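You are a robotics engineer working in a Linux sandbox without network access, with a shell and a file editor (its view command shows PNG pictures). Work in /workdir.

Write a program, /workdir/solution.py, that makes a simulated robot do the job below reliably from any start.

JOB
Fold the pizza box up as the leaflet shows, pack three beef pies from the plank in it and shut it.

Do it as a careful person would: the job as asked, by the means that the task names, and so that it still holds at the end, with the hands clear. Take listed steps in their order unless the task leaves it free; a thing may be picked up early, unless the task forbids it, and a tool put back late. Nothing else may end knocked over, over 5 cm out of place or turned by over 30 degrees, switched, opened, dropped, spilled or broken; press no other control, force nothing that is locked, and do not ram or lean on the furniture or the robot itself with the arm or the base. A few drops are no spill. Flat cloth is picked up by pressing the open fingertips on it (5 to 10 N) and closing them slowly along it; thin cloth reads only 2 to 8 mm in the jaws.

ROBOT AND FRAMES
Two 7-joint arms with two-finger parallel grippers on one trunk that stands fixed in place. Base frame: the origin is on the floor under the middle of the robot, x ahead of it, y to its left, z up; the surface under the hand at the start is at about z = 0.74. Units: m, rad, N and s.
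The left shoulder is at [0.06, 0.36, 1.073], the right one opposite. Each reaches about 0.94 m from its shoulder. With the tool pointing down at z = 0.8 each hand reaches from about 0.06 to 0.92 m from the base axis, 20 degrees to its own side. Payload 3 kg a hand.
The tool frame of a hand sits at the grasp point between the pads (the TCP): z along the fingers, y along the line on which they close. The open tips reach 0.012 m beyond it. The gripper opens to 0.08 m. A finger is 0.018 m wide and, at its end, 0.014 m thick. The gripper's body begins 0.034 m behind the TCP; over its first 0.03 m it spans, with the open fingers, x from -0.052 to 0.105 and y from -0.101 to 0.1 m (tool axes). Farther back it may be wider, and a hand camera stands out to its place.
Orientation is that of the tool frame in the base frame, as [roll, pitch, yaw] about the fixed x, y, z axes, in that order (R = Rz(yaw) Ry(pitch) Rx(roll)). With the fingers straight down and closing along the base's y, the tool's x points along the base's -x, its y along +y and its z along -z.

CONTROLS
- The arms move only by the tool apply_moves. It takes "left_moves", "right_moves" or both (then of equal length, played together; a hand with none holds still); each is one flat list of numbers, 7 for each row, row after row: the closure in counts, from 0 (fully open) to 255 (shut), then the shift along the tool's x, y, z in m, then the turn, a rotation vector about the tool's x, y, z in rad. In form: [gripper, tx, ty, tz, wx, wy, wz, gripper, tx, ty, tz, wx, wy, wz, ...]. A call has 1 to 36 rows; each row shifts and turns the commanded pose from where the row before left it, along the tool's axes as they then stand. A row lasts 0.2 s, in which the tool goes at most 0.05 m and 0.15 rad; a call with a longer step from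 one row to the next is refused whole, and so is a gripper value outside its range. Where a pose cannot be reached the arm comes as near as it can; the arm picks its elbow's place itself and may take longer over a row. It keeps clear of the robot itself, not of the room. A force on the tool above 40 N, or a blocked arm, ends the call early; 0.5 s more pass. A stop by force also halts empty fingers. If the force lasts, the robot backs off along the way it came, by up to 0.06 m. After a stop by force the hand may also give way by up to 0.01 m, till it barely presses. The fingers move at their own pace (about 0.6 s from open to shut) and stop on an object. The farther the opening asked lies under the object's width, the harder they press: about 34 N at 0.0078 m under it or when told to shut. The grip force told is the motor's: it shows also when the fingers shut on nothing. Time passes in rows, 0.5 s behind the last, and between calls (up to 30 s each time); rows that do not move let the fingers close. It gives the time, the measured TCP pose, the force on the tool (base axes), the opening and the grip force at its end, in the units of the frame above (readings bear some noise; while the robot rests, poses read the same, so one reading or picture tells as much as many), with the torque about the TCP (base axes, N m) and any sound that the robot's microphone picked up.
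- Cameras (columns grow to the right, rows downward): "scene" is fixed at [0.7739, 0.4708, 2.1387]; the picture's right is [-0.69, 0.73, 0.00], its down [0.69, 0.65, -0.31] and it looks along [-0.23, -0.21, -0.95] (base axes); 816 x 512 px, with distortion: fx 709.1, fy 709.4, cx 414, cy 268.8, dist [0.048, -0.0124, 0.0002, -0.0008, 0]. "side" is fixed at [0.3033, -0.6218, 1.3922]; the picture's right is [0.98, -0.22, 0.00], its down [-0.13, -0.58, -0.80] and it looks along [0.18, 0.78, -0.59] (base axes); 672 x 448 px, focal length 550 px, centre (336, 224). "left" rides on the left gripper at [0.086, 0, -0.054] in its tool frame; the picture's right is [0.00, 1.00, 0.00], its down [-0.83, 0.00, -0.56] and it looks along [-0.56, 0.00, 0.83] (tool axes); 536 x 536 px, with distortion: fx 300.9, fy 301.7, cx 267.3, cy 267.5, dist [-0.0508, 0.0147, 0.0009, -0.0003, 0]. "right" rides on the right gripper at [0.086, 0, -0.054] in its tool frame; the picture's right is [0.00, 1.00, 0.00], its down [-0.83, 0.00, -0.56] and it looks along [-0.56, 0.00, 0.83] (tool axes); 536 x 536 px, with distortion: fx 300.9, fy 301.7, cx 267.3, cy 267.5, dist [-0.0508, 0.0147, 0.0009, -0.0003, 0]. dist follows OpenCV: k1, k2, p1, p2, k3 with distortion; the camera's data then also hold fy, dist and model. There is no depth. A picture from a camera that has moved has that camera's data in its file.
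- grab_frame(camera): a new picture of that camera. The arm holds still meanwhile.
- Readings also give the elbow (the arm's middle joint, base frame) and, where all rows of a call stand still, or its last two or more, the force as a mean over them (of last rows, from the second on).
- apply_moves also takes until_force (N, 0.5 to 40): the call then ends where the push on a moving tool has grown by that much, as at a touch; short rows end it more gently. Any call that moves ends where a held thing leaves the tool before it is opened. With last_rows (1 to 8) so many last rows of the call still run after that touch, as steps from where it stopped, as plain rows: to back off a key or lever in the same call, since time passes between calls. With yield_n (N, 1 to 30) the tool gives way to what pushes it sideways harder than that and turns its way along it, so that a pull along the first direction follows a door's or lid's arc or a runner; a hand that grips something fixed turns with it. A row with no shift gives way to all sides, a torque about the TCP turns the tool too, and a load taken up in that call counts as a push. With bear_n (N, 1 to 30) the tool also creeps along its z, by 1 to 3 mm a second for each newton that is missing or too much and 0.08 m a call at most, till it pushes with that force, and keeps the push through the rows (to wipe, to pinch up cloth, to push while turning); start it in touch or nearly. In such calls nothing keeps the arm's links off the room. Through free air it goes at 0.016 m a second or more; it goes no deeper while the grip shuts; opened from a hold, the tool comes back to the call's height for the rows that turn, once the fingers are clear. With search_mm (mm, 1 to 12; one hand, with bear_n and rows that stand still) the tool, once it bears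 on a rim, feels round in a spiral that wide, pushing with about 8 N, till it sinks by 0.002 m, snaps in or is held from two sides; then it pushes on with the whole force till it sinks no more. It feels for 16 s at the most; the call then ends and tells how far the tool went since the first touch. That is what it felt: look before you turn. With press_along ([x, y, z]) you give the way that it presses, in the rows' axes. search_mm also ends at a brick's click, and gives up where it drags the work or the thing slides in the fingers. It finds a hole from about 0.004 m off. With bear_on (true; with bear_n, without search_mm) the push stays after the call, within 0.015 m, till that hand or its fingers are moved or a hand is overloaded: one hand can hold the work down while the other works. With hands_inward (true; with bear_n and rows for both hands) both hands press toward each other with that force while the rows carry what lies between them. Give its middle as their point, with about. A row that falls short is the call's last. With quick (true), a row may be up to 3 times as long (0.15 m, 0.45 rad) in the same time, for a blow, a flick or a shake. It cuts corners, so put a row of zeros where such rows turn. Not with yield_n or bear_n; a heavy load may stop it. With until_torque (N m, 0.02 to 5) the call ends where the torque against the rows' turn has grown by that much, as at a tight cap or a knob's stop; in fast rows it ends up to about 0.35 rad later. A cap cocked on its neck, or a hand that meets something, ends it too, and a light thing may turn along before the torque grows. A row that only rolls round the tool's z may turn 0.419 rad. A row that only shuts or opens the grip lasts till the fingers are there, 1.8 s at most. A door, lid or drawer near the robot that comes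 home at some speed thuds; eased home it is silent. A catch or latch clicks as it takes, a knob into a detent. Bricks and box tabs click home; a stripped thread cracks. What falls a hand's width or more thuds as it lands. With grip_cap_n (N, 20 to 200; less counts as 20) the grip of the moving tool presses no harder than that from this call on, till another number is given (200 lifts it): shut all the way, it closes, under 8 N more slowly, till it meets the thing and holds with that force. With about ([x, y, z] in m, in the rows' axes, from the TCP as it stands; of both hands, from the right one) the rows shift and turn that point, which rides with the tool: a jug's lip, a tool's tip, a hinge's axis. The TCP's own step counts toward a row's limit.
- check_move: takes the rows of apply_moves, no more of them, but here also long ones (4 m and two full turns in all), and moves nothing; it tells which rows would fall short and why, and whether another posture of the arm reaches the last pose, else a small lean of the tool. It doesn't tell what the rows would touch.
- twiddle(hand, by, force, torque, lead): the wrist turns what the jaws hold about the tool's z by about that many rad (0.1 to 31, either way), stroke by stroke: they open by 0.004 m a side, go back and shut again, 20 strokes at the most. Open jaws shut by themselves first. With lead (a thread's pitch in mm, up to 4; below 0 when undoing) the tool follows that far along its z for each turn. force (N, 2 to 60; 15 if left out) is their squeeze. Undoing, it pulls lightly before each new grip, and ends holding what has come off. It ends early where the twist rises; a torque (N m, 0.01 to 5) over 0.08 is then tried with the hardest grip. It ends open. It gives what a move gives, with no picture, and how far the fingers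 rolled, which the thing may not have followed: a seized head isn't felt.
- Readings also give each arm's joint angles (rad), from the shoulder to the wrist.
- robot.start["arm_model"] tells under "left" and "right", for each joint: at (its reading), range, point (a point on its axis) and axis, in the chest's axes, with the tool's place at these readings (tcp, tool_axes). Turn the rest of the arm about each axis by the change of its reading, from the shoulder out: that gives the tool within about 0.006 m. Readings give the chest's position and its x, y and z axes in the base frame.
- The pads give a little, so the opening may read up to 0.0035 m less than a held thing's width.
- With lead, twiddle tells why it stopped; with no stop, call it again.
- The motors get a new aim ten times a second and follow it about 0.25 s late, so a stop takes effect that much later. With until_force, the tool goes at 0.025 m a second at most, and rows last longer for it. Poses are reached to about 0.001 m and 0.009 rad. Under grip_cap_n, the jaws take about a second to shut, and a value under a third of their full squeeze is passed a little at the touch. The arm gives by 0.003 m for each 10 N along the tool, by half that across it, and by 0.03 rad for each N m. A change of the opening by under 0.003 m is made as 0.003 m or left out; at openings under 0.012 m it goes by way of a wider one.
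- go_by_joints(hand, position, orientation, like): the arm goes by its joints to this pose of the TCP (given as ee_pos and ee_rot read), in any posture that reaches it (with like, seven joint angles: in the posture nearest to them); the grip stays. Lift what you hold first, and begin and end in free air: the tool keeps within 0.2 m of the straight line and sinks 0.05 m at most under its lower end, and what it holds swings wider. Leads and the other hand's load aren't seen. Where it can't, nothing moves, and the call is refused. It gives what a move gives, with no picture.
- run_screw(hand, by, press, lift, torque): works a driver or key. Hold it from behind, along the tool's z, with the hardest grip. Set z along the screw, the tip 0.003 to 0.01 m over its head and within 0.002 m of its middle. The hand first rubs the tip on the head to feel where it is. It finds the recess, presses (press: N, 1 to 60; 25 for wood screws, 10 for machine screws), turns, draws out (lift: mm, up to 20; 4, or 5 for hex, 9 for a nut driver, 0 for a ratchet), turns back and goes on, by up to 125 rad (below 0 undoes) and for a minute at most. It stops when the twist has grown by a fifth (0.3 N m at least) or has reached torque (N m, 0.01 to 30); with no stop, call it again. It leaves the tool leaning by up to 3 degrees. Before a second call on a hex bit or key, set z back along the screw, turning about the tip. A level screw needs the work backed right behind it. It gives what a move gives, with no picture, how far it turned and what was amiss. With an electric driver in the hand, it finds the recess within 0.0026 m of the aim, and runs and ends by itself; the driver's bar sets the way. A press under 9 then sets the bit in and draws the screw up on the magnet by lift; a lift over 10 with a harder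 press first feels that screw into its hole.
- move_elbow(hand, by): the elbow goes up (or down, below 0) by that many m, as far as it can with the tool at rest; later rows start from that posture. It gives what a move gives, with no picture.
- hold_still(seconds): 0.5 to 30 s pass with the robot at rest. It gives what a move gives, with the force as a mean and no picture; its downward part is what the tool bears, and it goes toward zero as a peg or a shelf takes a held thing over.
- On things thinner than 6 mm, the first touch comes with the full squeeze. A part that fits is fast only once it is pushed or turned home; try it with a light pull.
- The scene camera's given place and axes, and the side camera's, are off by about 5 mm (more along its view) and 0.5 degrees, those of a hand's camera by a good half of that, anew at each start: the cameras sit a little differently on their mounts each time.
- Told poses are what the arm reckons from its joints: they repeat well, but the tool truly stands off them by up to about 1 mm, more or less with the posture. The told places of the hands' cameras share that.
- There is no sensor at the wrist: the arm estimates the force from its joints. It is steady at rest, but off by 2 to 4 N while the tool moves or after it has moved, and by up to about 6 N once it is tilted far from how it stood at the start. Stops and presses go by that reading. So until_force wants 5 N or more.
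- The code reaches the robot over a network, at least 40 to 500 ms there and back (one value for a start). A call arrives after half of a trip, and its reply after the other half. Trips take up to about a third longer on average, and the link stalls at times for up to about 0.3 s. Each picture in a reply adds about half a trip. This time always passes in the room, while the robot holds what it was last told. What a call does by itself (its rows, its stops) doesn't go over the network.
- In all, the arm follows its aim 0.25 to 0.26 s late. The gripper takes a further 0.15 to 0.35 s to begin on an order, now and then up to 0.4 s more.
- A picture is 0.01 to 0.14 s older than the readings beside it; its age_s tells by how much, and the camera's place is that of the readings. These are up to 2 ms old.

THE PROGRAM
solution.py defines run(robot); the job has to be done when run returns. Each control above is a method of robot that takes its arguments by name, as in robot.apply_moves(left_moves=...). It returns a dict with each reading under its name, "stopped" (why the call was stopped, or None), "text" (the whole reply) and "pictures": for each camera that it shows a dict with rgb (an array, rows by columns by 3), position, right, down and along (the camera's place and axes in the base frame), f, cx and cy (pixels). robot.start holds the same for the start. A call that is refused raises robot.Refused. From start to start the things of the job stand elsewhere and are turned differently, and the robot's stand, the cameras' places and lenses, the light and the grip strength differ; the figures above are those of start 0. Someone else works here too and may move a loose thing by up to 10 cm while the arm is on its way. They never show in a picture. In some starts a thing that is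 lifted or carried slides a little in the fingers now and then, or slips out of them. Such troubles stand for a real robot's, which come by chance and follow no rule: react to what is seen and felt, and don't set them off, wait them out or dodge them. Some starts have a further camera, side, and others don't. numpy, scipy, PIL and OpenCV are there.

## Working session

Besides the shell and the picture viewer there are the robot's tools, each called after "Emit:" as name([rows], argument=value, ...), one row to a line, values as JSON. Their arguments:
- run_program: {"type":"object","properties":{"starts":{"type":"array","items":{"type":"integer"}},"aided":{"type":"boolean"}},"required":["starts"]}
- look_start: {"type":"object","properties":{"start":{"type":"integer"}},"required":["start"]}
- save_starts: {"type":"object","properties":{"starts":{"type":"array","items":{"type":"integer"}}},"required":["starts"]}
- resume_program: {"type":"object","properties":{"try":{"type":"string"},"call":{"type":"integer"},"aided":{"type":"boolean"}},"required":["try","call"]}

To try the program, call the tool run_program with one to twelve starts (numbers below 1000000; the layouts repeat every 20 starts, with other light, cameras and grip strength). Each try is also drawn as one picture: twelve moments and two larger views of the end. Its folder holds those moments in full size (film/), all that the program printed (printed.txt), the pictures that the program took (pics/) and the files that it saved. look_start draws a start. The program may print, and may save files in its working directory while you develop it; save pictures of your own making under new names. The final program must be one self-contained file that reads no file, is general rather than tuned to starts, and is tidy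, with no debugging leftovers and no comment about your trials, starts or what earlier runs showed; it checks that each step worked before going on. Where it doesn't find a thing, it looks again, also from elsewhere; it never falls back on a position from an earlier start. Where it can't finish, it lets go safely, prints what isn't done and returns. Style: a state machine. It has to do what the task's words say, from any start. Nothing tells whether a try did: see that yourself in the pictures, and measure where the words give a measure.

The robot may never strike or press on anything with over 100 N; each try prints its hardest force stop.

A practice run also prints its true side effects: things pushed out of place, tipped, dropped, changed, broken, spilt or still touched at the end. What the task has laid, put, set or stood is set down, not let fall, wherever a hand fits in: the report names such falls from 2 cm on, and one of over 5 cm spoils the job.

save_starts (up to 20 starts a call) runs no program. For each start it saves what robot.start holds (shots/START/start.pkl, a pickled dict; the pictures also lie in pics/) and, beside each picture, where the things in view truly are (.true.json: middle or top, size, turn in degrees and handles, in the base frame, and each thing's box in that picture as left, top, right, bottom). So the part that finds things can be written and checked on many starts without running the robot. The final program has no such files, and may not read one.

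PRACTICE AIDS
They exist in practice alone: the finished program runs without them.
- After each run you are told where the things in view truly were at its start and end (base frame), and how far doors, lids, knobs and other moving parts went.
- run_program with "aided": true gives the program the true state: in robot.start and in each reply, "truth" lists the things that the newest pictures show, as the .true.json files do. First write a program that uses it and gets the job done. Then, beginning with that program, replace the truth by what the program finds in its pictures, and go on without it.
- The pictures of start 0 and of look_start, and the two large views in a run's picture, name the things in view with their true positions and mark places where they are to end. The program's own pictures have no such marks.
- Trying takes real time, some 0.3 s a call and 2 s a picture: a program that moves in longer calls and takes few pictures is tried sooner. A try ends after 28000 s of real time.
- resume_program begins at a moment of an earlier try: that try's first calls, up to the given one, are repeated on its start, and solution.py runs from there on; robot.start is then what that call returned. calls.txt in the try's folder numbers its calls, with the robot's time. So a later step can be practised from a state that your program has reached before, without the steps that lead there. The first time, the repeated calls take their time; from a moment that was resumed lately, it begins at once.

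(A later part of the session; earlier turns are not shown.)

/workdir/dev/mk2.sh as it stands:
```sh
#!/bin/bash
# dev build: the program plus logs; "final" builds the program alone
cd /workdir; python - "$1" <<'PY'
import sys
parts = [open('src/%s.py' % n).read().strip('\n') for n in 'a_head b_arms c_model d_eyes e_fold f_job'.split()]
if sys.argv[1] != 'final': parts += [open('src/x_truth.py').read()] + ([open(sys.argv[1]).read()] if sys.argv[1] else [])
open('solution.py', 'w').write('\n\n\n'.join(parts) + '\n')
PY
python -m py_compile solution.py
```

```bash
cd /workdir; sed -n 290,530p src/e_fold.py
```

```text
        arms = self.arms

        def on_ears(height, opening):
            return vec(0, -EAR_HINGE, height + TIP), tool(90), opening

        def leading(v, height):
            return vec(0, v + FINGER_THICK + 11.5, height + TIP), tool(0), 23

        def trailing(v, height, lean, opening):
            axes = tool(0, (0, lean))
            return vec(0, v, height) - axes @ (0, opening / 2, TIP), axes, opening

        arms.fly({'left': (vec(0, 215, 140), tool(0), 23), 'right': on_ears(125, 80)})
        arms.fly({'right': [on_ears(100, 80), on_ears(54, 80)]})
        arms.move({'right': [on_ears(*spot) for spot in ((47, 80), (44, 74), (41, 68), (38, 62), (34, 62), (31, 62))
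                             for _ in range(3)]})
        if arms.give('right')[2] < 4:
            raise Trouble('the holding hand did not come down on the back ears')
        now = vec(angle['front'], angle['top'], angle['inner'])
        if now[1] + now[2] < 72:
            way = [inner_wall_point(*(now + k * vec(90 - now[0], 12, 12)), 12) for k in np.linspace(0, 1, 6)]
            arms.fly({'left': [leading(way[0][0] + 30, 110), leading(way[0][0] + 22, way[0][1] - 3)]})
            arms.move({'left': [leading(*spot) for spot in way]}, step=6)
            arms.move({'left': [leading(*spot) for spot in ((80, 59), (76, 56), (72, 52), (65, 51), (70, 51), (70, 51))]}, step=2)
            arms.move({'left': [leading(*spot) for spot in ((70, 42), (68, 36), (66, 30), (62, 20), (61, 9))]}, step=3)
        else:       # rolled before and sprung back: the outer finger sets the wall upright, the inner one presses it in
            clear = WALL_HINGE + WALL_HEIGHT * cos(now[0]) + 12
            arms.fly({'left': [trailing(clear, 100, 27, 64), trailing(clear, 33, 27, 64)]})
            arms.move({'left': [trailing(*spot) for spot in (
                (98, 37, 27, 64), (98, 37, 27, 52), (98, 37, 27, 42), (98, 37, 27, 34), (98, 37, 27, 32), (98, 35, 18, 30),
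                (98, 32, 9, 28), (98, 28, 0, 26), (98, 20, 0, 24), (98, 9, 0, 23))]}, step=4, swing=3)
        self.set_top_strip()
        arms.rise('right')

    def set_top_strip(self):
        """Bear on the double wall with the palm, the fingers loose: under a lasting load the top strip creeps level."""
        arms = self.arms
        arms.move({'left': [(vec(0, 86.5, height + TIP), tool(0), 23) for height in (9, 9, 1)]}, step=4)
        for height in (-2, -4, -5.5):
            if arms.force('left') < 25:
                arms.move({'left': (vec(0, 86.5, height + TIP),)}, step=1)
        arms.wait(12)
        arms.move({'left': (vec(0, 86.5, 13 + TIP),)}, step=8)

    def straddle_front(self):
        self.arms.fly({'left': [(vec(0, EAR_HINGE, 120), tool(0), 60), (vec(0, EAR_HINGE - 5, 30),)]})

    def seat_tabs(self, count):
        """Pinch the double wall lightly and press it down with the palm until so many tabs have clicked home."""
        arms, goal = self.arms, self.arms.clicks + count

        def astride(height, opening, lean=0):
            axes = tool(0, (0, lean))
            return vec(0, EAR_HINGE, height) - axes @ (0, 0, TIP), axes, opening

        for again in range(3):
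            if arms.clicks >= goal:
                break
            if again:
                arms.move({'left': [astride(13, 8), astride(13, 23), astride(13, 23)]})
                self.set_top_strip()
            # The tabs drag on the floor; rocking the hand lifts the inner wall past it.
            arms.move({'left': [astride(13, 22, -5)] * 2 + [astride(13, 8, -5)] * 5
                       + [astride(13, 8, lean) for lean in (-2, 1, 4, 4, 2, 0, 0)]})
            for height in (3, -1, -5.5):
                if arms.clicks < goal and arms.width('left') < 13:
                    arms.move({'left': [astride(height, 8)] * 3}, step=5)
            for _ in range(2):
                if arms.clicks < goal and arms.width('left') < 13:
                    arms.wait(3)

    def leave_front(self):
        """Open wide before lifting the hand, or the wall would wedge between the fingers and come along."""
        arms = self.arms
        u, v, z = arms.aimed('left')[0]
        arms.move({'left': [(vec(u, v, max(z, 14 + TIP)), None, opening) for opening in (None, 30, 30, 70, 70, 70)]})
        arms.fly({'left': (vec(u, v, 120),)})

    def drag_tray(self, goal):
        """Take the tray by its double wall and slide it to `goal`."""
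        arms = self.arms
        arms.fly({'left': [(vec(0, EAR_HINGE, 120), tool(0), 34), (vec(0, EAR_HINGE, 70),)]})
        arms.move({'left': (vec(0, EAR_HINGE, 36),)}, step=8)
        arms.grip('left', 4)
        if not 6 < arms.width('left') < 13:
            raise Trouble('the front wall is not between the fingers')
        arms.frame = goal
        try:
            arms.move({'left': (vec(0, EAR_HINGE, 36), tool(0))}, step=8, swing=1.5)
        finally:
            arms.grip('left', 34)
        arms.rise('left', 120)

    def hold_lid(self):
        self.arms.fly({'left': (vec(0, -120, 150), tool(-90), 80), 'right': (vec(0, -380, 140), tool(90), 20)})
        self.arms.press('left', 0, -180, tool(-90, (0, 6)), 80, 9)

    def start_wings(self):
        sign, v = {'left': -1, 'right': 1}, -245
        self.line_up(sign, v)
        self.buckle({hand: Crease((s * WING_HINGE, v), (s, 0), WING_DEPTH) for hand, s in sign.items()}, 13.7, 45)
        self.fall_out()

    def fold_wings(self, stands):
        """Fold the wings just upright: their spring against the side walls is what keeps the lid shut.

        One finger's pad pushes, while the other finger stays clear over the lid. The wing's edge clings to the pad,
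        so the pad rises with it.
        """
        arms, top = self.arms, 94
        self.hold_lid()
        for side, start in stands.items():
            axes = tool(90, (4 * side, -18))

            def pad(angle, lead, above=0):
                drop = np.interp(angle, (45, 80), (min(8, WING_DEPTH * sin(start) - 5), 9))
                out = WING_DEPTH * cos(angle) + CARD / 2 * sin(angle) - lead
                edge = vec(side * (WING_HINGE + out), -292, WING_DEPTH * sin(angle) - drop + above)
                return edge - axes @ (0, -side * 40, TIP), axes, 80

            arms.fly({'right': [pad(start, -9, 55), pad(start, -9)]})
            arms.move({'right': [pad(start, -3), pad(start, 1)] + [pad(a, 3) for a in np.linspace(start + 2, top, 16)]})
            arms.fly({'right': [pad(a, -4) for a in np.linspace(top, 35, 5)] + [pad(25, -9, 50)]})
        arms.fly({'right': (vec(0, -380, 120), tool(90))})
        arms.rise('left', 140)

    def fold_flap(self, start):
        """Bend the flap right over, so that it rests a little past upright and slips in behind the front wall."""
        arms, top = self.arms, 168
        crease = Crease((0, -FLAP_HINGE), (0, -1), FLAP_DEPTH)
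        self.hold_lid()
        if start < 10:
            self.lift_edge('right', crease, 90, 48)
            start = 16
        axes = crease.tool(90, 6)
        out, height = crease.push_spot(start, 1)
        arms.fly({'right': [crease.finger(FLAP_DEPTH + 6, height + 1, axes), crease.finger(out + 3, height, axes)]})
        arms.move({'right': self.bend_way(crease, start, top, 3, lambda a: axes)})
        arms.wait(6)
        arms.fly({'right': self.release_way(crease, top, lambda a: axes)})
        arms.rise('right', 120)
        arms.rise('left', 140)

    def hold_tray(self):
        """Bear on the tray near its front, with the wrist well clear of where the lid will swing."""
        axes = tool(-90, (0, 11))
        self.arms.fly({'left': [(vec(0, 46, 150), tool(-90), 80), (vec(0, 46, 90), axes)]})
        self.arms.lift_elbows(15)
        self.arms.press('left', 0, 46, axes, 80, 6, hover=80)

    def start_lid(self, flap):
        """Take the lid by its flap and lift it until it no longer falls back flat."""
        arms, top = self.arms, 52

        def pinch(angle, flex=0.0):
            heading = angle + min(flap, 100) - flex
            return lid_point(angle, 0, LID_LENGTH) + 24 * vec(0, -cos(heading), sin(heading)), tool(0, (0, heading - 90))

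        arms.fly({'right': (vec(0, -322, 120), tool(0), 36)})
        self.hold_tray()
        arms.fly({'right': [(pinch(0)[0] + (0, 5, 45), pinch(0)[1]), pinch(0)]})
        arms.grip('right', 0)
        if not 1 < arms.width('right') < 6:
            raise Trouble('the flap is not between the fingers')
        arms.move({'right': [pinch(a, min(a / 2, 8)) for a in np.linspace(3, top, 13)]})
        arms.wait(3)
        arms.move({'right': [pinch(a, 8 * (a - 24) / (top - 24)) for a in np.linspace(top, 24, 6)]})
        arms.grip('right', 36)
        place, axes = arms.aimed('right')
        arms.fly({'right': [(place - 45 * axes[:, 2],), (vec(0, -320, 190), tool(0))]})
        arms.rise('left', 140)

    def raise_lid(self, start):
        """Push the lid up from behind until the back wall stands."""
        arms, lean, top = self.arms, 20, 92
        axes = tool(90, (0, -lean))

        def behind(angle, clear=0.0):
            inset = np.interp(angle, (10, 45), (11, 22))
            on_face = angle < 90 - lean
            bend = np.interp(angle, (20, 40), (0, 8)) + max(0, angle - 90)
            touch = lid_point(min(angle, 90), bend, LID_LENGTH - (0 if on_face else inset), -CARD / 2)
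            return touch - (0, clear, 0) - axes @ (-FINGER_HALF, 0, TIP - (inset if on_face else 0)), axes, 0

        first = behind(start - 1, 14)[0]
        arms.fly({'right': (vec(0, first[1] - 30, first[2] + 110), axes, 0)})
        self.hold_tray()
        arms.fly({'right': [(first + (0, -20, 0),), (first,)]})
        arms.move({'right': [behind(a) for a in np.linspace(start, top, 20)]})
        arms.wait(6)
        arms.fly({'right': [behind(a, 4) for a in np.linspace(top, 40, 7)]})
        arms.fly({'right': [(arms.aimed('right')[0] + (0, -50, 20),), (vec(0, -340, 270), tool(30))]})
        arms.rise('left', 140)

    def shut_lid(self, angle):
        """Hold both wings in with one corner of a fingertip each, and swing the lid down between the side walls.

        Only its friction on the table holds the tray. So the lid goes up slowly and on a low arc, which bears on the
        tray; once the lid is over, the tray is drawn forward, and its drag sets the back wall upright.
        """
        arms, along, off, end = self.arms, 150, 24, 166
        sign = {'left': -1, 'right': 1}
        back, start = angle['back'], angle['back'] + angle['lid']
        wings = {hand: min(85, angle[SIDE[s] + ' wing']) for hand, s in sign.items()}
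        held = {hand: 83 - 0.4 * min(25, wing - min(wings.values())) for hand, wing in wings.items()}
        first = min(start, 80)      # lower down, a wing may lie outside its wall

        def beside(hand, out, slope, wing=90, above=0.0):
            side, axes = sign[hand], tool(15 * sign[hand], (14 * sign[hand], 0))
            corner = axes @ (side * FINGER_HALF, FINGER_THICK, TIP)
            wall = np.interp(slope, (40, 55, 65, 78, 90, 105, 125), (34, 45, 50, 56, 62, 73, 90))
            wall = back if slope == start else max(wall, min(back, slope))
            drag = np.interp(slope, (95, 135, end), (0, 44, 50)) * (slope != start)
            point = lid_point(wall, slope - wall, along, off - WING_DEPTH * (1 - sin(wing)))
            return point + (side * out, drag, above) - corner, axes, 0

        def rim(wing):
            return WING_HINGE + CARD / 2 + WING_DEPTH * cos(wing)

        self.line_up(sign, *beside('left', 0, start, above=60)[0][1:])
        arms.fly({hand: [beside(hand, 138, start, above=60), beside(hand, rim(wing) + 8, start, wing)]
                  for hand, wing in wings.items()})
        arms.move({hand: [beside(hand, rim(w) - 3 - 3 * k / 8, start, w) for k, w in enumerate(np.linspace(wing, 90, 9))]
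                   + [beside(hand, held[hand], start)] for hand, wing in wings.items()})
        if sum(arms.give(hand)[0] * side for hand, side in sign.items()) < 1.5:
            raise Trouble('the fingers do not hold both wings')
        for slopes, step in ((np.linspace(first, 100, 18), 3), (np.linspace(100, end, 19), 8)):
            arms.move({hand: [beside(hand, held[hand], slope) for slope in slopes[1:]] for hand in HANDS}, step=step)
        arms.move({hand: [beside(hand, out, end) for out in (86, 90, 96, 104, 115)] for hand in HANDS})
        self.fall_out(130)

    def press_lid(self):
        arms = self.arms
        arms.fly({'left': [(vec(0, 60, 170), tool(0), 40), (vec(0, 60, 115),)]})
        arms.move({'left': (vec(0, 60, 59.5),)}, step=4)
        arms.wait(4)
        arms.rise('left', 150)
```

```bash
cd /workdir; cat src/f_job.py
```

```text
def both(name, angle):
    return {f'{side} {name}': angle for side in SIDE.values()}


class Job:
    """The state machine. Every state acts, then looks; what is seen decides which state comes next."""

    STEPS = {'find': 'finding the box', 'place': 'sliding the card within reach',
             'lift_side': 'lifting a side wall', 'sides': 'folding the side walls',
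             'back_ears': 'folding the back ears', 'front_ears': 'folding the front ears',
             'front': 'raising the front wall', 'roll': 'rolling the front wall over', 'tabs': 'seating the tabs',
             'drag': 'sliding the tray back within reach', 'start_wings': 'lifting the wings',
             'lift_wing': 'lifting a wing', 'wings': 'folding the wings', 'flap': 'folding the flap',
             'lid_off_table': 'lifting the lid',
             'lid_up': 'raising the back wall', 'find_pies': 'finding the pies', 'pack': 'packing the pies',
             'shut': 'shutting the lid', 'press': 'pressing the lid home'}
    TRIES = {'find': 8, 'find_pies': 10, 'pack': 10}
    SPRUNG_BACK = {'front': 53, 'top': 52, 'inner': 56}
    USUAL = {'sides': both('side', 78), 'back_ears': both('back ear', 91), 'front_ears': both('front ear', 91),
             'front': {'front': 37, 'top': 3, 'inner': 34}, 'roll': SPRUNG_BACK, 'tabs': SPRUNG_BACK,
             'start_wings': both('wing', 15), 'wings': both('wing', 44),
             'flap': {'flap': 102}, 'lid_off_table': {'back': 12, 'lid': -2},
             'lid_up': {'back': 34, 'lid': 7}, 'shut': {'back': 90, 'lid': 75, **both('wing', 87)},
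             'press': {'lid': 89}}      # the angles at which a step tends to leave the creases that it works on
    LOCKED = {'front': 89.6, 'top': 80.5, 'inner': 99, **both('side', 88.7), **both('front ear', 89.6)}
    SURVEYS = ((480, 40), (600, 120), (440, -120), (600, -120))
    PIE_SURVEYS = ((90, 360, 260, 0), (150, 380, 300, 50), (-20, 220, 260, 0), (230, 250, 260, 0))
    SLOTS = ((-42, 30), (42, 30), (0, -28))

    def __init__(self, robot):
        self.arms, self.eyes = Arms(robot), Eyes(robot)
        self.folder = Folder(self.arms)
        self.mishaps = Trouble, robot.Refused
        self.tries = dict.fromkeys(self.STEPS, 0)
        self.box = Box(np.zeros(len(COORDINATES)))
        self.usual = {}
        self.calibrated = False
        self.work_x = None
        self.clicks_before_roll = None
        self.pies = []

    def run(self):
        state = 'find'
        while state != 'done':
            if self.tries[state] >= self.TRIES.get(state, 5):
                print(f'Not finished: {self.STEPS[state]} did not succeed, and the steps after it are not done.')
                return
            self.tries[state] += 1
            self.usual = self.USUAL.get(state, self.usual)
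            self.attempt(state, getattr(self, state))
            state = self.next_state() if self.calibrated and self.attempt(state, self.look) else 'find'
        print('The box is folded, packed and shut.')

    def attempt(self, state, action):
        try:
            action()
            return True
        except self.mishaps as mishap:
            print(f'While {self.STEPS[state]}: {mishap}')
            self.let_go()
            return False

    def let_go(self):
        arms = self.arms
        away = [self.folder.fall_out] if self.folder.in_line() else [
            partial(arms.rise, hand, 150) for hand in sorted(HANDS, key=lambda hand: -arms.place(hand)[2])]
        for step in [arms.back_out] + away:
            try:
                step()
            except self.mishaps as mishap:
                print(f'While letting go: {mishap}')

    def next_state(self):
        angle = self.box.angle

        def all_over(least, ending):
            return all(value >= least for name, value in angle.items() if name.endswith(ending))

        if self.loose_tabs():
            if angle['front'] > 82 and self.clicks_before_roll is not None:
                return 'tabs'
            if max(angle['far side'], angle['near side']) < 10 and not self.in_place(12, 3):
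                return 'place'
            if not all_over(60 if all_over(40, 'back ear') else 68, 'side'):
                return 'lift_side' if len(self.lower_than(FLAT, 'side')) == 1 else 'sides'
            if not all_over(80, 'back ear'):
                return 'back_ears'
            if not all_over(80, 'front ear'):
                return 'front_ears'
            return 'front' if angle['front'] < 28 else 'roll'
        if angle['lid'] > 65 and angle['back'] > 80 and all_over(70, 'wing'):
            return 'done' if angle['lid'] > 86.5 else 'press'
        if angle['back'] + angle['lid'] < 75 and self.tries['drag'] < 3 and not self.in_place(40, 10):
            return 'drag'
        if angle['back'] + angle['lid'] < 5.5:
            if not all_over(35, 'wing'):
                return ('wings', 'lift_wing', 'start_wings')[len(self.lower_than(FLAT, 'wing'))]
            return 'flap' if angle['flap'] < 92 else 'lid_off_table'
        if angle['back'] < 26:
            return 'lid_up'
        return 'shut' if len(self.packed()) >= 3 else 'pack' if self.loose_pies() else 'find_pies'

    def view(self, left, right):
        """Pictures from both hands, each at (u, v, height, yaw), tipped so that its camera looks well down."""
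        arms, ways = self.arms, {}
        for hand, (u, v, height, yaw) in zip(HANDS, (left, right)):
            here = arms.aimed(hand)[0]
            lifted = vec(*here[:2], max(here[2], height - 50 if here[1] < 260 else 110))     # far left, the elbow must stay in
            ways[hand] = [(lifted,), ((lifted + (u, v, height)) / 2, tool((arms.yaw(hand) + yaw) / 2)),
                          (vec(u, v, height), tool(yaw, (20 * cos(yaw), 20 * sin(yaw))), 80)]
        try:
            arms.fly(ways)
        except OutOfReach:
            pass        # a picture from nearly there serves as well
        arms.lift_elbows()
        return [self.eyes.picture(hand) for hand in HANDS]

    def take_box(self, box):
        self.box, self.arms.frame = box, box.frame

    def look(self):
        """Bring what is known of the box and the pies up to date; if the box has shifted, look again from over it."""
        for _ in range(3):
            z = 270 if max(self.box.angle['back'], self.usual.get('back', 0)) > 25 else 200
            views = self.view((70, 20, z, -85), (70, -280, z, -60)) + self.view((0, 70, z, -10), (0, -220, z, 10))
            box = self.eyes.track(self.box, views, self.usual, {} if self.loose_tabs() else self.LOCKED)
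            if box is None:
                raise Trouble('the box is not to be seen')
            shift = np.abs((box.state - self.box.state)[:3] * (1, 1, 4)).max()
            self.take_box(box)
            if shift < 25:
                break
        self.usual = {}
        for hand in HANDS:
            self.arms.untwist(hand)
        if box.angle['back'] + box.angle['lid'] < 75:
            self.pies = self.eyes.pies(views[::2], self.pies)

    def find(self):
        """Search from high up, each time from somewhere else; the first views of the card also gauge the cameras."""
        self.arms.frame = Frame(*self.SURVEYS[(self.tries['find'] - 1) // 2 % len(self.SURVEYS)], 0)
        views = self.view((50, 160, 280, -10), (50, -160, 280, 10))
        box = self.eyes.search(self.box.having(self.usual), views) or self.eyes.search(self.box, views)
        if box is None:
            raise Trouble('the box is not in view')
        self.take_box(box)
        if not self.calibrated:
            for left, right in (((20, 60, 200, -10), (20, -230, 200, 10)), ((20, 40, 190, -90), (20, -300, 190, -60)),
                                ((40, 120, 180, 50), (20, -220, 190, 90))):
                views += self.view(left, right)
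            self.take_box(self.eyes.calibrate(self.box, views))
            self.calibrated = True
            self.pies = self.eyes.pies(views, [])

    def work_place(self):
        """Square to the robot, as near as the table allows, and clear of the pies' plank."""
        x = self.work_x or 435
        y = min([-20] + [pie[1] - 300 for pie in self.pies if abs(pie[0] - x) < 150])
        return Frame(x, max(y, -50), 0)

    def in_place(self, shift, twist):
        here, goal = self.box.frame, self.work_place()
        return self.work_x and np.abs(here.origin - goal.origin).max() < shift and abs(here.heading) < twist

    def table_reaches(self, x):
        """Feel with a fingertip, beside the card, whether the table's top reaches to x."""
        arms = self.arms
        spots = [vec(x, y, TABLE_Z) for y in (0, 50, -50, 100, -100, 150, -150, -200, -250, -300)]
        free = [spot for spot, (u, v, _) in zip(spots, self.box.frame.from_base(spots)) if abs(u) > 165 or not -390 < v < 225]
        if not free:
            return True
        arms.frame = Frame(x, free[0][1], 0)
        hand, other, away = ('left', 'right', -300) if free[0][1] >= 0 else ('right', 'left', 300)
        try:
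            arms.fly({hand: (vec(0, 0, 120), tool(0), 0), other: (vec(130, away, 200), tool(0))})
            arms.fly({hand: [(vec(0, 0, TIP + 10),), (vec(0, 0, TIP + 4),)]})
            arms.move({hand: [(vec(0, 0, TIP - 4),)] * 2}, step=1)
            found = arms.give(hand)[2] > 2
            arms.rise(hand, 60)
        finally:
            arms.frame = self.box.frame
        return found

    def place(self):
        """Slide the flat card to where both arms can work on it."""
        if self.work_x is None:
            found_x = self.box.frame.origin[0]
            self.work_x = next((x for x in np.arange(np.clip(found_x + 20, 405, 435), 560, 30)
                                if x > found_x - 45 or self.table_reaches(x - 115)), 560)
            self.look()
        self.bring_to_work_place(self.folder.slide)

    def drag(self):
        self.bring_to_work_place(self.folder.drag_tray)

    def bring_to_work_place(self, bring):
        goal = self.work_place()
        bring(goal)
        self.take_box(self.box.having({'x': goal.origin[0], 'y': goal.origin[1], 'heading': goal.heading}))

    def lower_than(self, limit, name):
        """The angles of those of a pair of flaps that stand lower than the limit, by side."""
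        return {s: angle for s in SIDE for angle in [self.box.angle[f'{SIDE[s]} {name}']] if angle < limit}

    def lift_one(self, name, hinge, depth, v):
        side, = self.lower_than(FLAT, name)
        self.usual = {f'{SIDE[side]} {name}': 21}
        self.folder.pinch_up(Crease((side * hinge, v), (side, 0), depth))

    def lift_side(self):
        self.lift_one('side', SIDE_HINGE, SIDE_DEPTH, 0)

    def sides(self):
        low = self.lower_than(68, 'side')
        if len(low) == 1:
            self.folder.fold_side(*low.popitem())
        else:
            self.folder.fold_sides(self.box.angle)

    def ears(self, end):
        self.folder.fold_ears(end, self.lower_than(80, f'{END[end]} ear'))

    def back_ears(self):
        self.ears(-1)

    def front_ears(self):
        self.ears(1)

    def front(self):
        self.folder.raise_front(self.box.angle)

    def roll(self):
        self.clicks_before_roll = self.arms.clicks
        self.lock_front(partial(self.folder.roll_front, self.box.angle))

    def tabs(self):
        self.lock_front(self.folder.straddle_front)

    def lock_front(self, get_astride):
        try:
            get_astride()
            self.folder.seat_tabs(self.loose_tabs())
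        finally:
            self.folder.leave_front()

    def loose_tabs(self):
        return 2 if self.clicks_before_roll is None else max(0, 2 - (self.arms.clicks - self.clicks_before_roll))

    def start_wings(self):
        self.folder.start_wings()

    def lift_wing(self):
        self.lift_one('wing', WING_HINGE, WING_DEPTH, -250)

    def wings(self):
        self.folder.fold_wings(self.lower_than(35, 'wing'))

    def flap(self):
        self.folder.fold_flap(self.box.angle['flap'])

    def lid_off_table(self):
        self.folder.start_lid(self.box.angle['flap'])

    def lid_up(self):
        self.folder.raise_lid(self.box.angle['back'] + self.box.angle['lid'])

    def packed(self):
        return [pie for pie in map(self.box.frame.from_base, self.pies) if np.abs(pie[:2]).max() < 75]

    def loose_pies(self):
        return [pie for pie in map(self.box.frame.from_base, self.pies) if np.abs(pie[:2]).max() > 110]

    def find_pies(self):
        spot = self.PIE_SURVEYS[(self.tries['find_pies'] - 1) % len(self.PIE_SURVEYS)]
        self.pies = self.eyes.pies(self.view(spot, (20, -230, 280, 10))[:1], self.pies)

    def yaw_for(self, pie):
        """A yaw at which the fingers clear the box and the other pies; far left, the hand's thin side faces the wall."""
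        others = [other for other in self.loose_pies() if np.linalg.norm(other - pie) > 30]

        def room(yaw):
            tips = [pie[:2] + side * 45 * tool(yaw)[:2, 1] for side in (1, -1)]
            return min([16] + [np.abs(tip).max() - 100 for tip in tips]
                       + [np.linalg.norm(tip - other[:2]) - PIE_RADIUS for tip in tips for other in others])

        best = np.interp(self.box.frame.to_base(pie)[1], (330, 430), (0, 90)) - self.box.frame.heading
        return max((best + change for change in (0, -20, 20, -40, -60, -90)), key=room)

    def hover_over_pie(self):
        """Bring the open fingers down to just over the nearest loose pie, following it if it is moved meanwhile."""
        arms, pie, low = self.arms, min(self.loose_pies(), key=lambda p: p[1]), False
        for _ in range(8):
            if low:
                arms.fly({'left': [(vec(*pie[:2], 90),), (pie + 36 * UP,)]})
            else:
                above = vec(*pie[:2], 130), tool(self.yaw_for(pie))
                if arms.place('left')[2] < 120:
                    arms.rise('left', 130)
                arms.swing('left', *above)
                arms.fly({'left': above + (76,), 'right': (vec(0, -290, 280),)})
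            pies = self.eyes.pies([self.eyes.picture('left')], self.pies)
            seen = min(map(self.box.frame.from_base, pies), key=lambda p: np.linalg.norm(p - pie), default=pie + 99)
            in_place = np.linalg.norm((seen - pie)[:2]) < (12 if low else 20)
            if low and in_place:
                return pie
            self.pies, low = pies, in_place
            if not self.loose_pies():
                break
            pie = min(self.loose_pies(), key=lambda p: np.linalg.norm(p - pie))
        raise Trouble('the pie is no longer there')

    def holds_pie(self):
        """The light grip hardly stands out from the reading's noise, so a low reading is taken again."""
        for _ in range(5):
            if self.arms.grip_force('left') > 0.35:
                return True
            self.arms.wait(0.5)
        return False

    def carry(self, pie, slot):
        """Carry the pie low, so that a slip does it no harm; tells whether it has stayed between the fingers."""
        arms = self.arms
        gate = slot + (pie[:2] - slot) * min(1, 185 / np.linalg.norm(pie[:2] - slot))
        try:
            for leg in ([(pie + 14 * UP,), (vec(*pie[:2], 65),)], [(vec(*gate, 65), tool(0))],
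                        [(vec(*gate, 80),), (vec(*slot, 80),)], [(vec(*slot, 48),)]):
                arms.fly({'left': leg}, step=30)
                if not self.holds_pie():
                    return False
        except Trouble:
            arms.fly({'left': [(vec(*arms.aimed('left')[0][:2], 80),), (vec(*gate, 80),), (vec(*gate, 32),)]}, step=25)
            raise
        arms.move({'left': [(vec(*slot, 30),), (vec(*slot, 25),), (vec(*slot, CARD + 18),)]}, step=10)
        return True

    def pack(self):
        arms = self.arms
        slot = vec(*max(self.SLOTS, key=lambda slot: min([58] + [np.linalg.norm(p[:2] - slot) for p in self.packed()])))
        pie = self.hover_over_pie()
        arms.move({'left': (pie + 4 * UP,)}, step=8)
        if arms.give('left')[2] > 2.5:
            raise Trouble('a finger came down on the pie')
        arms.grip('left', 50.5)     # any tighter, and the pie would keep a dent
        arms.wait(2)
        try:
            arrived = self.carry(pie, slot)
        finally:
            arms.grip('left', 64)
        arms.rise('left', 120)
        if not arrived:
            raise Trouble('the pie is not between the fingers')
        self.pies = [p for p in self.pies if np.linalg.norm(p - self.box.frame.to_base(pie)) > 40]

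    def shut(self):
        self.folder.shut_lid(self.box.angle)

    def press(self):
        self.folder.press_lid()


def run(robot):
    Job(robot).run()
```

```bash
cd /workdir; dev/mk2.sh final; wc -l solution.py; python -m pyflakes solution.py 2>&1 | head; grep -n "open(\|truth\|pickle\|import" solution.py; cp solution.py dev/final_v1.py
```

```text
1442 solution.py
python3.13: No module named pyflakes
6:import re
7:from functools import partial
9:import cv2
10:import numpy as np
11:from scipy.spatial.transform import Rotation
```

Emit:
run_program(starts=[200,201,202,203,204,205,206,207,208,209,210,211])

```text
start 200: the program ran to its end; ended at 651 s after 328 calls; force stops 0; side effects: none; picture: runs/134_start200/film.png
truly, at the start (base frame, m): pizza box middle [0.433, 0.145, 0.741], turned -157.0 degrees; beef pie middle [0.491, 0.568, 0.766], turned 44.0 degrees; pizza box inside top [0.434, 0.143, 0.743], turned -157.0 degrees; beef pie middle [0.628, 0.427, 0.766], turned 124.0 degrees; beef pie middle [0.568, 0.506, 0.766], turned 84.0 degrees; plank middle [0.564, 0.502, 0.746], turned -136.0 degrees; pizza box back wall middle [0.48, 0.034, 0.741], turned to -0.0 degrees (shut 90.0, open 0.0); pizza box left back ear middle [0.586, 0.079, 0.741], turned to 0.0 degrees (shut 90.0, open 0.0); pizza box left side middle [0.54, 0.19, 0.741], turned to 0.0 degrees (shut 90.0, open 0.0); pizza box right back ear middle [0.374, -0.011, 0.741], turned to 0.0 degrees (shut 90.0, open 0.0); pizza box lid middle [0.525, -0.073, 0.741], turned to 0.0 degrees (shut 90.0, open 0.0); pizza box right side middle [0.327, 0.1, 0.741], turned to 0.0 degrees (shut 90.0, open 0.0); pizza box left front ear middle [0.492, 0.303, 0.741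], turned to -0.0 degrees (shut 90.0, open 0.0); pizza box left lid wing middle [0.624, -0.035, 0.741], turned to 0.0 degrees (shut 90.0, open 0.0); pizza box inner wall middle [0.365, 0.306, 0.741], turned to 0.0 degrees (shut 90.0, open 0.0); pizza box right lid wing middle [0.429, -0.117, 0.741], turned to 0.0 degrees (shut 90.0, open 0.0)
truly, at the end (base frame, m): pizza box middle [0.442, 0.028, 0.741], turned -180.0 degrees; beef pie middle [0.399, 0.059, 0.757], turned 40.0 degrees; pizza box inside top [0.442, 0.026, 0.743], turned -180.0 degrees; beef pie middle [0.485, 0.059, 0.757], turned -6.0 degrees; pizza box wall top middle [0.442, 0.121, 0.79], turned to 80.2 degrees (shut 90.0, open 0.0); pizza box lid middle [0.442, 0.023, 0.789], turned to 89.7 degrees (shut 90.0, open 0.0); pizza box lid flap middle [0.442, 0.112, 0.769], turned to 99.2 degrees (shut 90.0, open 0.0); pizza box inner wall middle [0.442, 0.118, 0.767], turned to 98.8 degrees (shut 90.0, open 0.0); pizza box front wall middle [0.442, 0.125, 0.766], turned to 89.5 degrees (shut 90.0, open 0.0); pizza box left front ear middle [0.504, 0.121, 0.766], turned to 89.6 degrees (shut 90.0, open 0.0); pizza box right front ear middle [0.379, 0.121, 0.766], turned to 89.6 degrees (shut 90.0, open 0.0); pizza box left lid wing middle [0.529, 0.027, 0.77], turned to 87.6 degrees (shut 90.0, open 0.0); pizza box right lid wing middle [0.354, 0.027, 0.77], turned to 87.6 degrees (shut 90.0, open 0.0); pizza box left side middle [0.533, 0.028, 0.766], turned to 89.1 degrees (shut 90.0, open 0.0); pizza box right side middle [0.35, 0.028, 0.766], turned to 89.1 degrees (shut 90.0, open 0.0); pizza box back wall middle [0.442, -0.068, 0.766], turned to 90.5 degrees (shut 90.0, open 0.0)
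truly, parts that move: pizza box back wall turns from 90 (shut) to 0 (open) degrees: -0 at the start, -0.8 to 90.5 on the way, 90.5 at the end; pizza box left back ear turns from 90 (shut) to 0 (open) degrees: 0 at the start, -6.7 to 157.2 on the way, 90.2 at the end; pizza box left side turns from 90 (shut) to 0 (open) degrees: 0 at the start, -0.1 to 138.9 on the way, 89.1 at the end; pizza box right back ear turns from 90 (shut) to 0 (open) degrees: 0 at the start, 0 to 156.4 on the way, 90 at the end; pizza box lid turns from 90 (shut) to 0 (open) degrees: 0 at the start, -2 to 89.7 on the way, 89.7 at the end; pizza box right side turns from 90 (shut) to 0 (open) degrees: 0 at the start, 0 to 132.6 on the way, 89.1 at the end; pizza box left front ear turns from 90 (shut) to 0 (open) degrees: -0 at the start, -6.5 to 156.3 on the way, 89.6 at the end; pizza box left lid wing turns from 90 (shut) to 0 (open) degrees: 0 at the start, 0 to 102.6 on the way, 87.6 at the end
The box is folded, packed and shut.

start 201: the program ran to its end; ended at 747 s after 380 calls; force stops 2, the hardest at 40 N; side effects: none; picture: runs/134_start201/film.png
truly, at the start (base frame, m): pizza box middle [0.531, 0.166, 0.741], turned -172.0 degrees; beef pie middle [0.501, 0.48, 0.766], turned 73.0 degrees; pizza box inside top [0.531, 0.165, 0.743], turned -172.0 degrees; beef pie middle [0.689, 0.424, 0.766], turned 153.0 degrees; beef pie middle [0.598, 0.463, 0.766], turned 113.0 degrees; pizza box back wall middle [0.549, 0.047, 0.741], turned to -0.0 degrees (shut 90.0, open 0.0); pizza box right back ear middle [0.434, 0.031, 0.741], turned to 0.0 degrees (shut 90.0, open 0.0); pizza box lid middle [0.565, -0.067, 0.741], turned to 0.0 degrees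 (shut 90.0, open 0.0); pizza box right lid wing middle [0.461, -0.086, 0.741], turned to 0.0 degrees (shut 90.0, open 0.0); pizza box left back ear middle [0.663, 0.064, 0.741], turned to 0.0 degrees (shut 90.0, open 0.0); pizza box right side middle [0.417, 0.15, 0.741], turned to 0.0 degrees (shut 90.0, open 0.0); pizza box left lid wing middle [0.671, -0.055, 0.741], turned to 0.0 degrees (shut 90.0, open 0.0); pizza box left side middle [0.646, 0.183, 0.741], turned to 0.0 degrees (shut 90.0, open 0.0); pizza box lid flap middle [0.582, -0.177, 0.741], turned to 0.0 degrees (shut 90.0, open 0.0); pizza box front wall middle [0.514, 0.286, 0.741], turned to -0.0 degrees (shut 90.0, open 0.0); pizza box right front ear middle [0.399, 0.271, 0.741], turned to -0.0 degrees (shut 90.0, open 0.0)
truly, at the end (base frame, m): pizza box middle [0.468, 0.012, 0.741], turned -178.0 degrees; beef pie middle [0.425, 0.044, 0.757], turned 72.0 degrees; pizza box inside top [0.469, 0.01, 0.743], turned -178.0 degrees; beef pie middle [0.51, 0.048, 0.757], turned 26.0 degrees; beef pie middle [0.471, -0.015, 0.757], turned -14.0 degrees; pizza box wall top middle [0.464, 0.105, 0.79], turned to 80.8 degrees (shut 90.0, open 0.0); pizza box lid middle [0.469, 0.007, 0.789], turned to 89.9 degrees (shut 90.0, open 0.0); pizza box lid flap middle [0.465, 0.095, 0.769], turned to 99.6 degrees (shut 90.0, open 0.0); pizza box inner wall middle [0.465, 0.102, 0.767], turned to 98.3 degrees (shut 90.0, open 0.0); pizza box front wall middle [0.464, 0.109, 0.766], turned to 89.5 degrees (shut 90.0, open 0.0); pizza box right front ear middle [0.402, 0.103, 0.766], turned to 89.6 degrees (shut 90.0, open 0.0); pizza box left front ear middle [0.527, 0.108, 0.766], turned to 89.6 degrees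 (shut 90.0, open 0.0); pizza box right lid wing middle [0.381, 0.007, 0.77], turned to 87.6 degrees (shut 90.0, open 0.0); pizza box left lid wing middle [0.556, 0.014, 0.77], turned to 87.6 degrees (shut 90.0, open 0.0); pizza box back wall middle [0.473, -0.084, 0.766], turned to 90.3 degrees (shut 90.0, open 0.0); pizza box right side middle [0.377, 0.008, 0.766], turned to 89.1 degrees (shut 90.0, open 0.0)
truly, parts that move: pizza box back wall turns from 90 (shut) to 0 (open) degrees: -0 at the start, -0.7 to 90.5 on the way, 90.3 at the end; pizza box right back ear turns from 90 (shut) to 0 (open) degrees: 0 at the start, -1.8 to 155.9 on the way, 89.4 at the end; pizza box lid turns from 90 (shut) to 0 (open) degrees: 0 at the start, -2 to 89.9 on the way, 89.9 at the end; pizza box right lid wing turns from 90 (shut) to 0 (open) degrees: 0 at the start, 0 to 101.2 on the way, 87.6 at the end; pizza box left back ear turns from 90 (shut) to 0 (open) degrees: 0 at the start, -5.8 to 157.9 on the way, 89.8 at the end; pizza box right side turns from 90 (shut) to 0 (open) degrees: 0 at the start, 0 to 135.7 on the way, 89.1 at the end; pizza box left lid wing turns from 90 (shut) to 0 (open) degrees: 0 at the start, 0 to 98.9 on the way, 87.6 at the end; pizza box left side turns from 90 (shut) to 0 (open) degrees: 0 at the start, 0 to 138.3 on the way, 89.1 at the end
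While rolling the front wall over: stopped in row 2 (left hand): the force on the tool passed its limit at 40 N (the readings are from after the stop); the commanded pose is now the measured one
While rolling the front wall over: stopped in row 2 (left hand): the force on the tool passed its limit at 40 N (the readings are from after the stop); the commanded pose is now the measured one
The box is folded, packed and shut.

start 202: the program ran to its end; ended at 875 s after 377 calls; force stops 1, the hardest at 40 N; side effects: none; picture: runs/134_start202/film.png
truly, at the start (base frame, m): pizza box middle [0.652, 0.174, 0.741], turned 174.0 degrees; beef pie middle [0.641, 0.608, 0.766], turned 166.0 degrees; pizza box inside top [0.652, 0.173, 0.743], turned 174.0 degrees; beef pie middle [0.544, 0.626, 0.766], turned 126.0 degrees; beef pie middle [0.446, 0.621, 0.766], turned 86.0 degrees; pizza box right back ear middle [0.524, 0.068, 0.741], turned to 0.0 degrees (shut 90.0, open 0.0); pizza box right lid wing middle [0.52, -0.052, 0.741], turned to 0.0 degrees (shut 90.0, open 0.0); pizza box back wall middle [0.639, 0.054, 0.741], turned to -0.0 degrees (shut 90.0, open 0.0); pizza box right side middle [0.537, 0.187, 0.741], turned to 0.0 degrees (shut 90.0, open 0.0); pizza box lid middle [0.626, -0.061, 0.741], turned to 0.0 degrees (shut 90.0, open 0.0); pizza box right front ear middle [0.551, 0.309, 0.741], turned to -0.0 degrees (shut 90.0, open 0.0); plank middle [0.544, 0.62, 0.746], turned -94.0 degrees; pizza box left back ear middle [0.753, 0.042, 0.741], turned to 0.0 degrees (shut 90.0, open 0.0); pizza box lid flap middle [0.613, -0.171, 0.741], turned to 0.0 degrees (shut 90.0, open 0.0); pizza box left lid wing middle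 [0.73, -0.076, 0.741], turned to 0.0 degrees (shut 90.0, open 0.0); pizza box inner wall middle [0.671, 0.348, 0.741], turned to 0.0 degrees (shut 90.0, open 0.0)
truly, at the end (base frame, m): pizza box middle [0.5, 0.024, 0.741], turned -178.0 degrees; pizza box inside top [0.5, 0.022, 0.743], turned -178.0 degrees; beef pie middle [0.542, 0.058, 0.757], turned 38.0 degrees; beef pie middle [0.501, -0.003, 0.757], turned -2.0 degrees; pizza box wall top middle [0.497, 0.117, 0.79], turned to 80.8 degrees (shut 90.0, open 0.0); pizza box lid middle [0.5, 0.019, 0.789], turned to 89.7 degrees (shut 90.0, open 0.0); pizza box lid flap middle [0.497, 0.107, 0.77], turned to 99.6 degrees (shut 90.0, open 0.0); pizza box inner wall middle [0.497, 0.113, 0.767], turned to 98.2 degrees (shut 90.0, open 0.0); pizza box front wall middle [0.497, 0.12, 0.766], turned to 89.5 degrees (shut 90.0, open 0.0); pizza box right front ear middle [0.434, 0.115, 0.766], turned to 89.6 degrees (shut 90.0, open 0.0); pizza box left front ear middle [0.559, 0.119, 0.766], turned to 89.6 degrees (shut 90.0, open 0.0); pizza box right lid wing middle [0.412, 0.02, 0.771], turned to 87.6 degrees (shut 90.0, open 0.0); pizza box left lid wing middle [0.587, 0.025, 0.771], turned to 87.6 degrees (shut 90.0, open 0.0); pizza box back wall middle [0.502, -0.073, 0.766], turned to 90.3 degrees (shut 90.0, open 0.0); pizza box right side middle [0.408, 0.021, 0.766], turned to 89.1 degrees (shut 90.0, open 0.0); pizza box left side middle [0.591, 0.026, 0.766], turned to 89.1 degrees (shut 90.0, open 0.0)
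truly, parts that move: pizza box right back ear turns from 90 (shut) to 0 (open) degrees: 0 at the start, -1.2 to 156.1 on the way, 89.9 at the end; pizza box right lid wing turns from 90 (shut) to 0 (open) degrees: 0 at the start, 0 to 95.3 on the way, 87.6 at the end; pizza box back wall turns from 90 (shut) to 0 (open) degrees: -0 at the start, -2.6 to 90.5 on the way, 90.3 at the end; pizza box right side turns from 90 (shut) to 0 (open) degrees: 0 at the start, 0 to 135.2 on the way, 89.1 at the end; pizza box lid turns from 90 (shut) to 0 (open) degrees: 0 at the start, -1.9 to 89.7 on the way, 89.7 at the end; pizza box right front ear turns from 90 (shut) to 0 (open) degrees: -0 at the start, -1.2 to 158.4 on the way, 89.6 at the end; pizza box left back ear turns from 90 (shut) to 0 (open) degrees: 0 at the start, -5.7 to 157.8 on the way, 90.4 at the end; pizza box lid flap turns from 90 (shut) to 0 (open) degrees: 0 at the start, 0 to 171.5 on the way, 99.6 at the end
While raising the front wall: stopped in row 6 (left hand): the force on the tool passed its limit at 40 N (the readings are from after the stop); the commanded pose is now the measured one
The box is folded, packed and shut.

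start 203: the program ran to its end; ended at 639 s after 328 calls; force stops 0; side effects: none; picture: runs/134_start203/film.png
truly, at the start (base frame, m): pizza box middle [0.437, 0.067, 0.741], turned -173.0 degrees; beef pie middle [0.401, 0.397, 0.766], turned -26.0 degrees; pizza box inside top [0.437, 0.066, 0.743], turned -173.0 degrees; beef pie middle [0.492, 0.359, 0.766], turned -66.0 degrees; beef pie middle [0.59, 0.344, 0.766], turned -106.0 degrees; box leaflet middle [0.754, -0.075, 0.873], turned -76.0 degrees; pizza box left back ear middle [0.567, -0.037, 0.741], turned to 0.0 degrees (shut 90.0, open 0.0); pizza box left side middle [0.552, 0.082, 0.741], turned to 0.0 degrees (shut 90.0, open 0.0); plank middle [0.493, 0.365, 0.746], turned 74.0 degrees; pizza box back wall middle [0.453, -0.052, 0.741], turned to -0.0 degrees (shut 90.0, open 0.0); pizza box left lid wing middle [0.573, -0.156, 0.741], turned to 0.0 degrees (shut 90.0, open 0.0); pizza box left front ear middle [0.536, 0.204, 0.741], turned to -0.0 degrees (shut 90.0, open 0.0); pizza box inner wall middle [0.414, 0.241, 0.741], turned to 0.0 degrees (shut 90.0, open 0.0); pizza box lid middle [0.468, -0.167, 0.741], turned to 0.0 degrees (shut 90.0, open 0.0); pizza box wall top middle [0.418, 0.214, 0.741], turned to -0.0 degrees (shut 90.0, open 0.0); pizza box front wall middle [0.421, 0.187, 0.741], turned to -0.0 degrees (shut 90.0, open 0.0)
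truly, at the end (base frame, m): pizza box middle [0.438, 0.021, 0.741], turned -178.0 degrees; beef pie middle [0.394, 0.053, 0.757], turned -104.0 degrees; pizza box inside top [0.438, 0.019, 0.743], turned -178.0 degrees; beef pie middle [0.478, 0.056, 0.757], turned -90.0 degrees; beef pie middle [0.438, -0.006, 0.757], turned -83.0 degrees; pizza box wall top middle [0.434, 0.114, 0.79], turned to 80.0 degrees (shut 90.0, open 0.0); pizza box lid middle [0.438, 0.016, 0.789], turned to 89.9 degrees (shut 90.0, open 0.0); pizza box lid flap middle [0.435, 0.105, 0.77], turned to 98.5 degrees (shut 90.0, open 0.0); pizza box inner wall middle [0.434, 0.111, 0.767], turned to 99.0 degrees (shut 90.0, open 0.0); pizza box front wall middle [0.434, 0.118, 0.766], turned to 89.5 degrees (shut 90.0, open 0.0); pizza box left front ear middle [0.497, 0.117, 0.766], turned to 89.6 degrees (shut 90.0, open 0.0); pizza box right front ear middle [0.372, 0.112, 0.766], turned to 89.6 degrees (shut 90.0, open 0.0); pizza box left lid wing middle [0.525, 0.023, 0.77], turned to 87.6 degrees (shut 90.0, open 0.0); pizza box right lid wing middle [0.35, 0.016, 0.77], turned to 87.6 degrees (shut 90.0, open 0.0); pizza box back wall middle [0.441, -0.075, 0.766], turned to 90.3 degrees (shut 90.0, open 0.0); pizza box left side middle [0.529, 0.024, 0.766], turned to 89.1 degrees (shut 90.0, open 0.0)
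truly, parts that move: pizza box left back ear turns from 90 (shut) to 0 (open) degrees: 0 at the start, -3.7 to 157.3 on the way, 89.9 at the end; pizza box left side turns from 90 (shut) to 0 (open) degrees: 0 at the start, 0 to 137 on the way, 89.1 at the end; pizza box back wall turns from 90 (shut) to 0 (open) degrees: -0 at the start, -0.7 to 90.5 on the way, 90.3 at the end; pizza box left lid wing turns from 90 (shut) to 0 (open) degrees: 0 at the start, 0 to 97.9 on the way, 87.6 at the end; pizza box left front ear turns from 90 (shut) to 0 (open) degrees: -0 at the start, -3.6 to 156.7 on the way, 89.6 at the end; pizza box inner wall turns from 90 (shut) to 0 (open) degrees: 0 at the start, 0 to 109.7 on the way, 99 at the end; pizza box lid turns from 90 (shut) to 0 (open) degrees: 0 at the start, -2 to 89.9 on the way, 89.9 at the end; pizza box wall top turns from 90 (shut) to 0 (open) degrees: -0 at the start, -0.2 to 90.1 on the way, 80 at the end
The box is folded, packed and shut.

start 204: the program ran to its end; ended at 867 s after 381 calls; force stops 2, the hardest at 40 N; side effects: none; picture: runs/134_start204/film.png
truly, at the start (base frame, m): pizza box middle [0.448, 0.072, 0.741], turned 180.0 degrees; beef pie middle [0.466, 0.363, 0.766], turned -23.0 degrees; pizza box inside top [0.448, 0.07, 0.743], turned 180.0 degrees; beef pie middle [0.656, 0.318, 0.766], turned -103.0 degrees; beef pie middle [0.558, 0.329, 0.766], turned -63.0 degrees; pizza box back wall middle [0.447, -0.049, 0.741], turned to -0.0 degrees (shut 90.0, open 0.0); pizza box right back ear middle [0.331, -0.047, 0.741], turned to 0.0 degrees (shut 90.0, open 0.0); pizza box inner wall middle [0.449, 0.247, 0.741], turned to 0.0 degrees (shut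 90.0, open 0.0); pizza box right front ear middle [0.333, 0.195, 0.741], turned to -0.0 degrees (shut 90.0, open 0.0); pizza box wall top middle [0.449, 0.22, 0.741], turned to -0.0 degrees (shut 90.0, open 0.0); pizza box right side middle [0.332, 0.073, 0.741], turned to 0.0 degrees (shut 90.0, open 0.0); pizza box lid middle [0.446, -0.164, 0.741], turned to 0.0 degrees (shut 90.0, open 0.0); pizza box front wall middle [0.449, 0.193, 0.741], turned to -0.0 degrees (shut 90.0, open 0.0); pizza box right lid wing middle [0.34, -0.167, 0.741], turned to 0.0 degrees (shut 90.0, open 0.0); pizza box left back ear middle [0.562, -0.049, 0.741], turned to 0.0 degrees (shut 90.0, open 0.0); plank middle [0.56, 0.335, 0.746], turned 77.0 degrees
truly, at the end (base frame, m): pizza box middle [0.428, 0.018, 0.741], turned -180.0 degrees; beef pie middle [0.386, 0.049, 0.757], turned -103.0 degrees; pizza box inside top [0.428, 0.016, 0.743], turned -180.0 degrees; beef pie middle [0.471, 0.048, 0.757], turned -63.0 degrees; beef pie middle [0.43, -0.01, 0.757], turned -53.0 degrees; pizza box wall top middle [0.427, 0.111, 0.79], turned to 81.0 degrees (shut 90.0, open 0.0); pizza box lid middle [0.428, 0.013, 0.79], turned to 89.6 degrees (shut 90.0, open 0.0); pizza box lid flap middle [0.428, 0.101, 0.77], turned to 99.9 degrees (shut 90.0, open 0.0); pizza box inner wall middle [0.427, 0.107, 0.767], turned to 98.1 degrees (shut 90.0, open 0.0); pizza box front wall middle [0.427, 0.114, 0.766], turned to 89.5 degrees (shut 90.0, open 0.0); pizza box right front ear middle [0.365, 0.111, 0.766], turned to 89.6 degrees (shut 90.0, open 0.0); pizza box left front ear middle [0.49, 0.111, 0.766], turned to 89.6 degrees (shut 90.0, open 0.0); pizza box right lid wing middle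 [0.34, 0.016, 0.771], turned to 87.6 degrees (shut 90.0, open 0.0); pizza box left lid wing middle [0.516, 0.017, 0.771], turned to 87.6 degrees (shut 90.0, open 0.0); pizza box back wall middle [0.429, -0.079, 0.766], turned to 90.3 degrees (shut 90.0, open 0.0); pizza box right side middle [0.336, 0.017, 0.766], turned to 89.1 degrees (shut 90.0, open 0.0)
truly, parts that move: pizza box back wall turns from 90 (shut) to 0 (open) degrees: -0 at the start, -2.5 to 90.3 on the way, 90.3 at the end; pizza box right back ear turns from 90 (shut) to 0 (open) degrees: 0 at the start, -3.8 to 157.6 on the way, 90.7 at the end; pizza box inner wall turns from 90 (shut) to 0 (open) degrees: 0 at the start, 0 to 109.1 on the way, 98.1 at the end; pizza box right front ear turns from 90 (shut) to 0 (open) degrees: -0 at the start, -3.6 to 157.9 on the way, 89.6 at the end; pizza box wall top turns from 90 (shut) to 0 (open) degrees: -0 at the start, -0.3 to 96.4 on the way, 81 at the end; pizza box right side turns from 90 (shut) to 0 (open) degrees: 0 at the start, 0 to 137 on the way, 89.1 at the end; pizza box lid turns from 90 (shut) to 0 (open) degrees: 0 at the start, -1.9 to 89.6 on the way, 89.6 at the end; pizza box front wall turns from 90 (shut) to 0 (open) degrees: -0 at the start, -0 to 90.7 on the way, 89.5 at the end
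While rolling the front wall over: stopped in row 2 (left hand): the force on the tool passed its limit at 40 N (the readings are from after the stop); the commanded pose is now the measured one
While rolling the front wall over: stopped in row 4 (right hand): the force on the tool passed its limit at 40 N (the readings are from after the stop); the commanded pose is now the measured one
The box is folded, packed and shut.

start 205: the program ran to its end; ended at 680 s after 332 calls; force stops 0; side effects: none; picture: runs/134_start205/film.png
truly, at the start (base frame, m): pizza box middle [0.467, 0.005, 0.741], turned 159.0 degrees; beef pie middle [0.364, 0.327, 0.766], turned 92.0 degrees; pizza box inside top [0.467, 0.003, 0.743], turned 159.0 degrees; beef pie middle [0.462, 0.342, 0.766], turned 132.0 degrees; beef pie middle [0.56, 0.333, 0.766], turned 172.0 degrees; plank middle [0.462, 0.336, 0.746], turned -88.0 degrees; pizza box left side middle [0.575, -0.036, 0.741], turned to 0.0 degrees (shut 90.0, open 0.0); pizza box left back ear middle [0.533, -0.149, 0.741], turned to 0.0 degrees (shut 90.0, open 0.0); pizza box left front ear middle [0.618, 0.079, 0.741], turned to -0.0 degrees (shut 90.0, open 0.0); pizza box back wall middle [0.425, -0.109, 0.741], turned to -0.0 degrees (shut 90.0, open 0.0); pizza box front wall middle [0.51, 0.118, 0.741], turned to -0.0 degrees (shut 90.0, open 0.0); box leaflet middle [0.855, -0.004, 0.873], turned -74.0 degrees; pizza box right front ear middle [0.402, 0.16, 0.741], turned to -0.0 degrees (shut 90.0, open 0.0); pizza box wall top middle [0.519, 0.143, 0.741], turned to -0.0 degrees (shut 90.0, open 0.0); pizza box inner wall middle [0.529, 0.168, 0.741], turned to 0.0 degrees (shut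 90.0, open 0.0); pizza box right side middle [0.359, 0.045, 0.741], turned to 0.0 degrees (shut 90.0, open 0.0)
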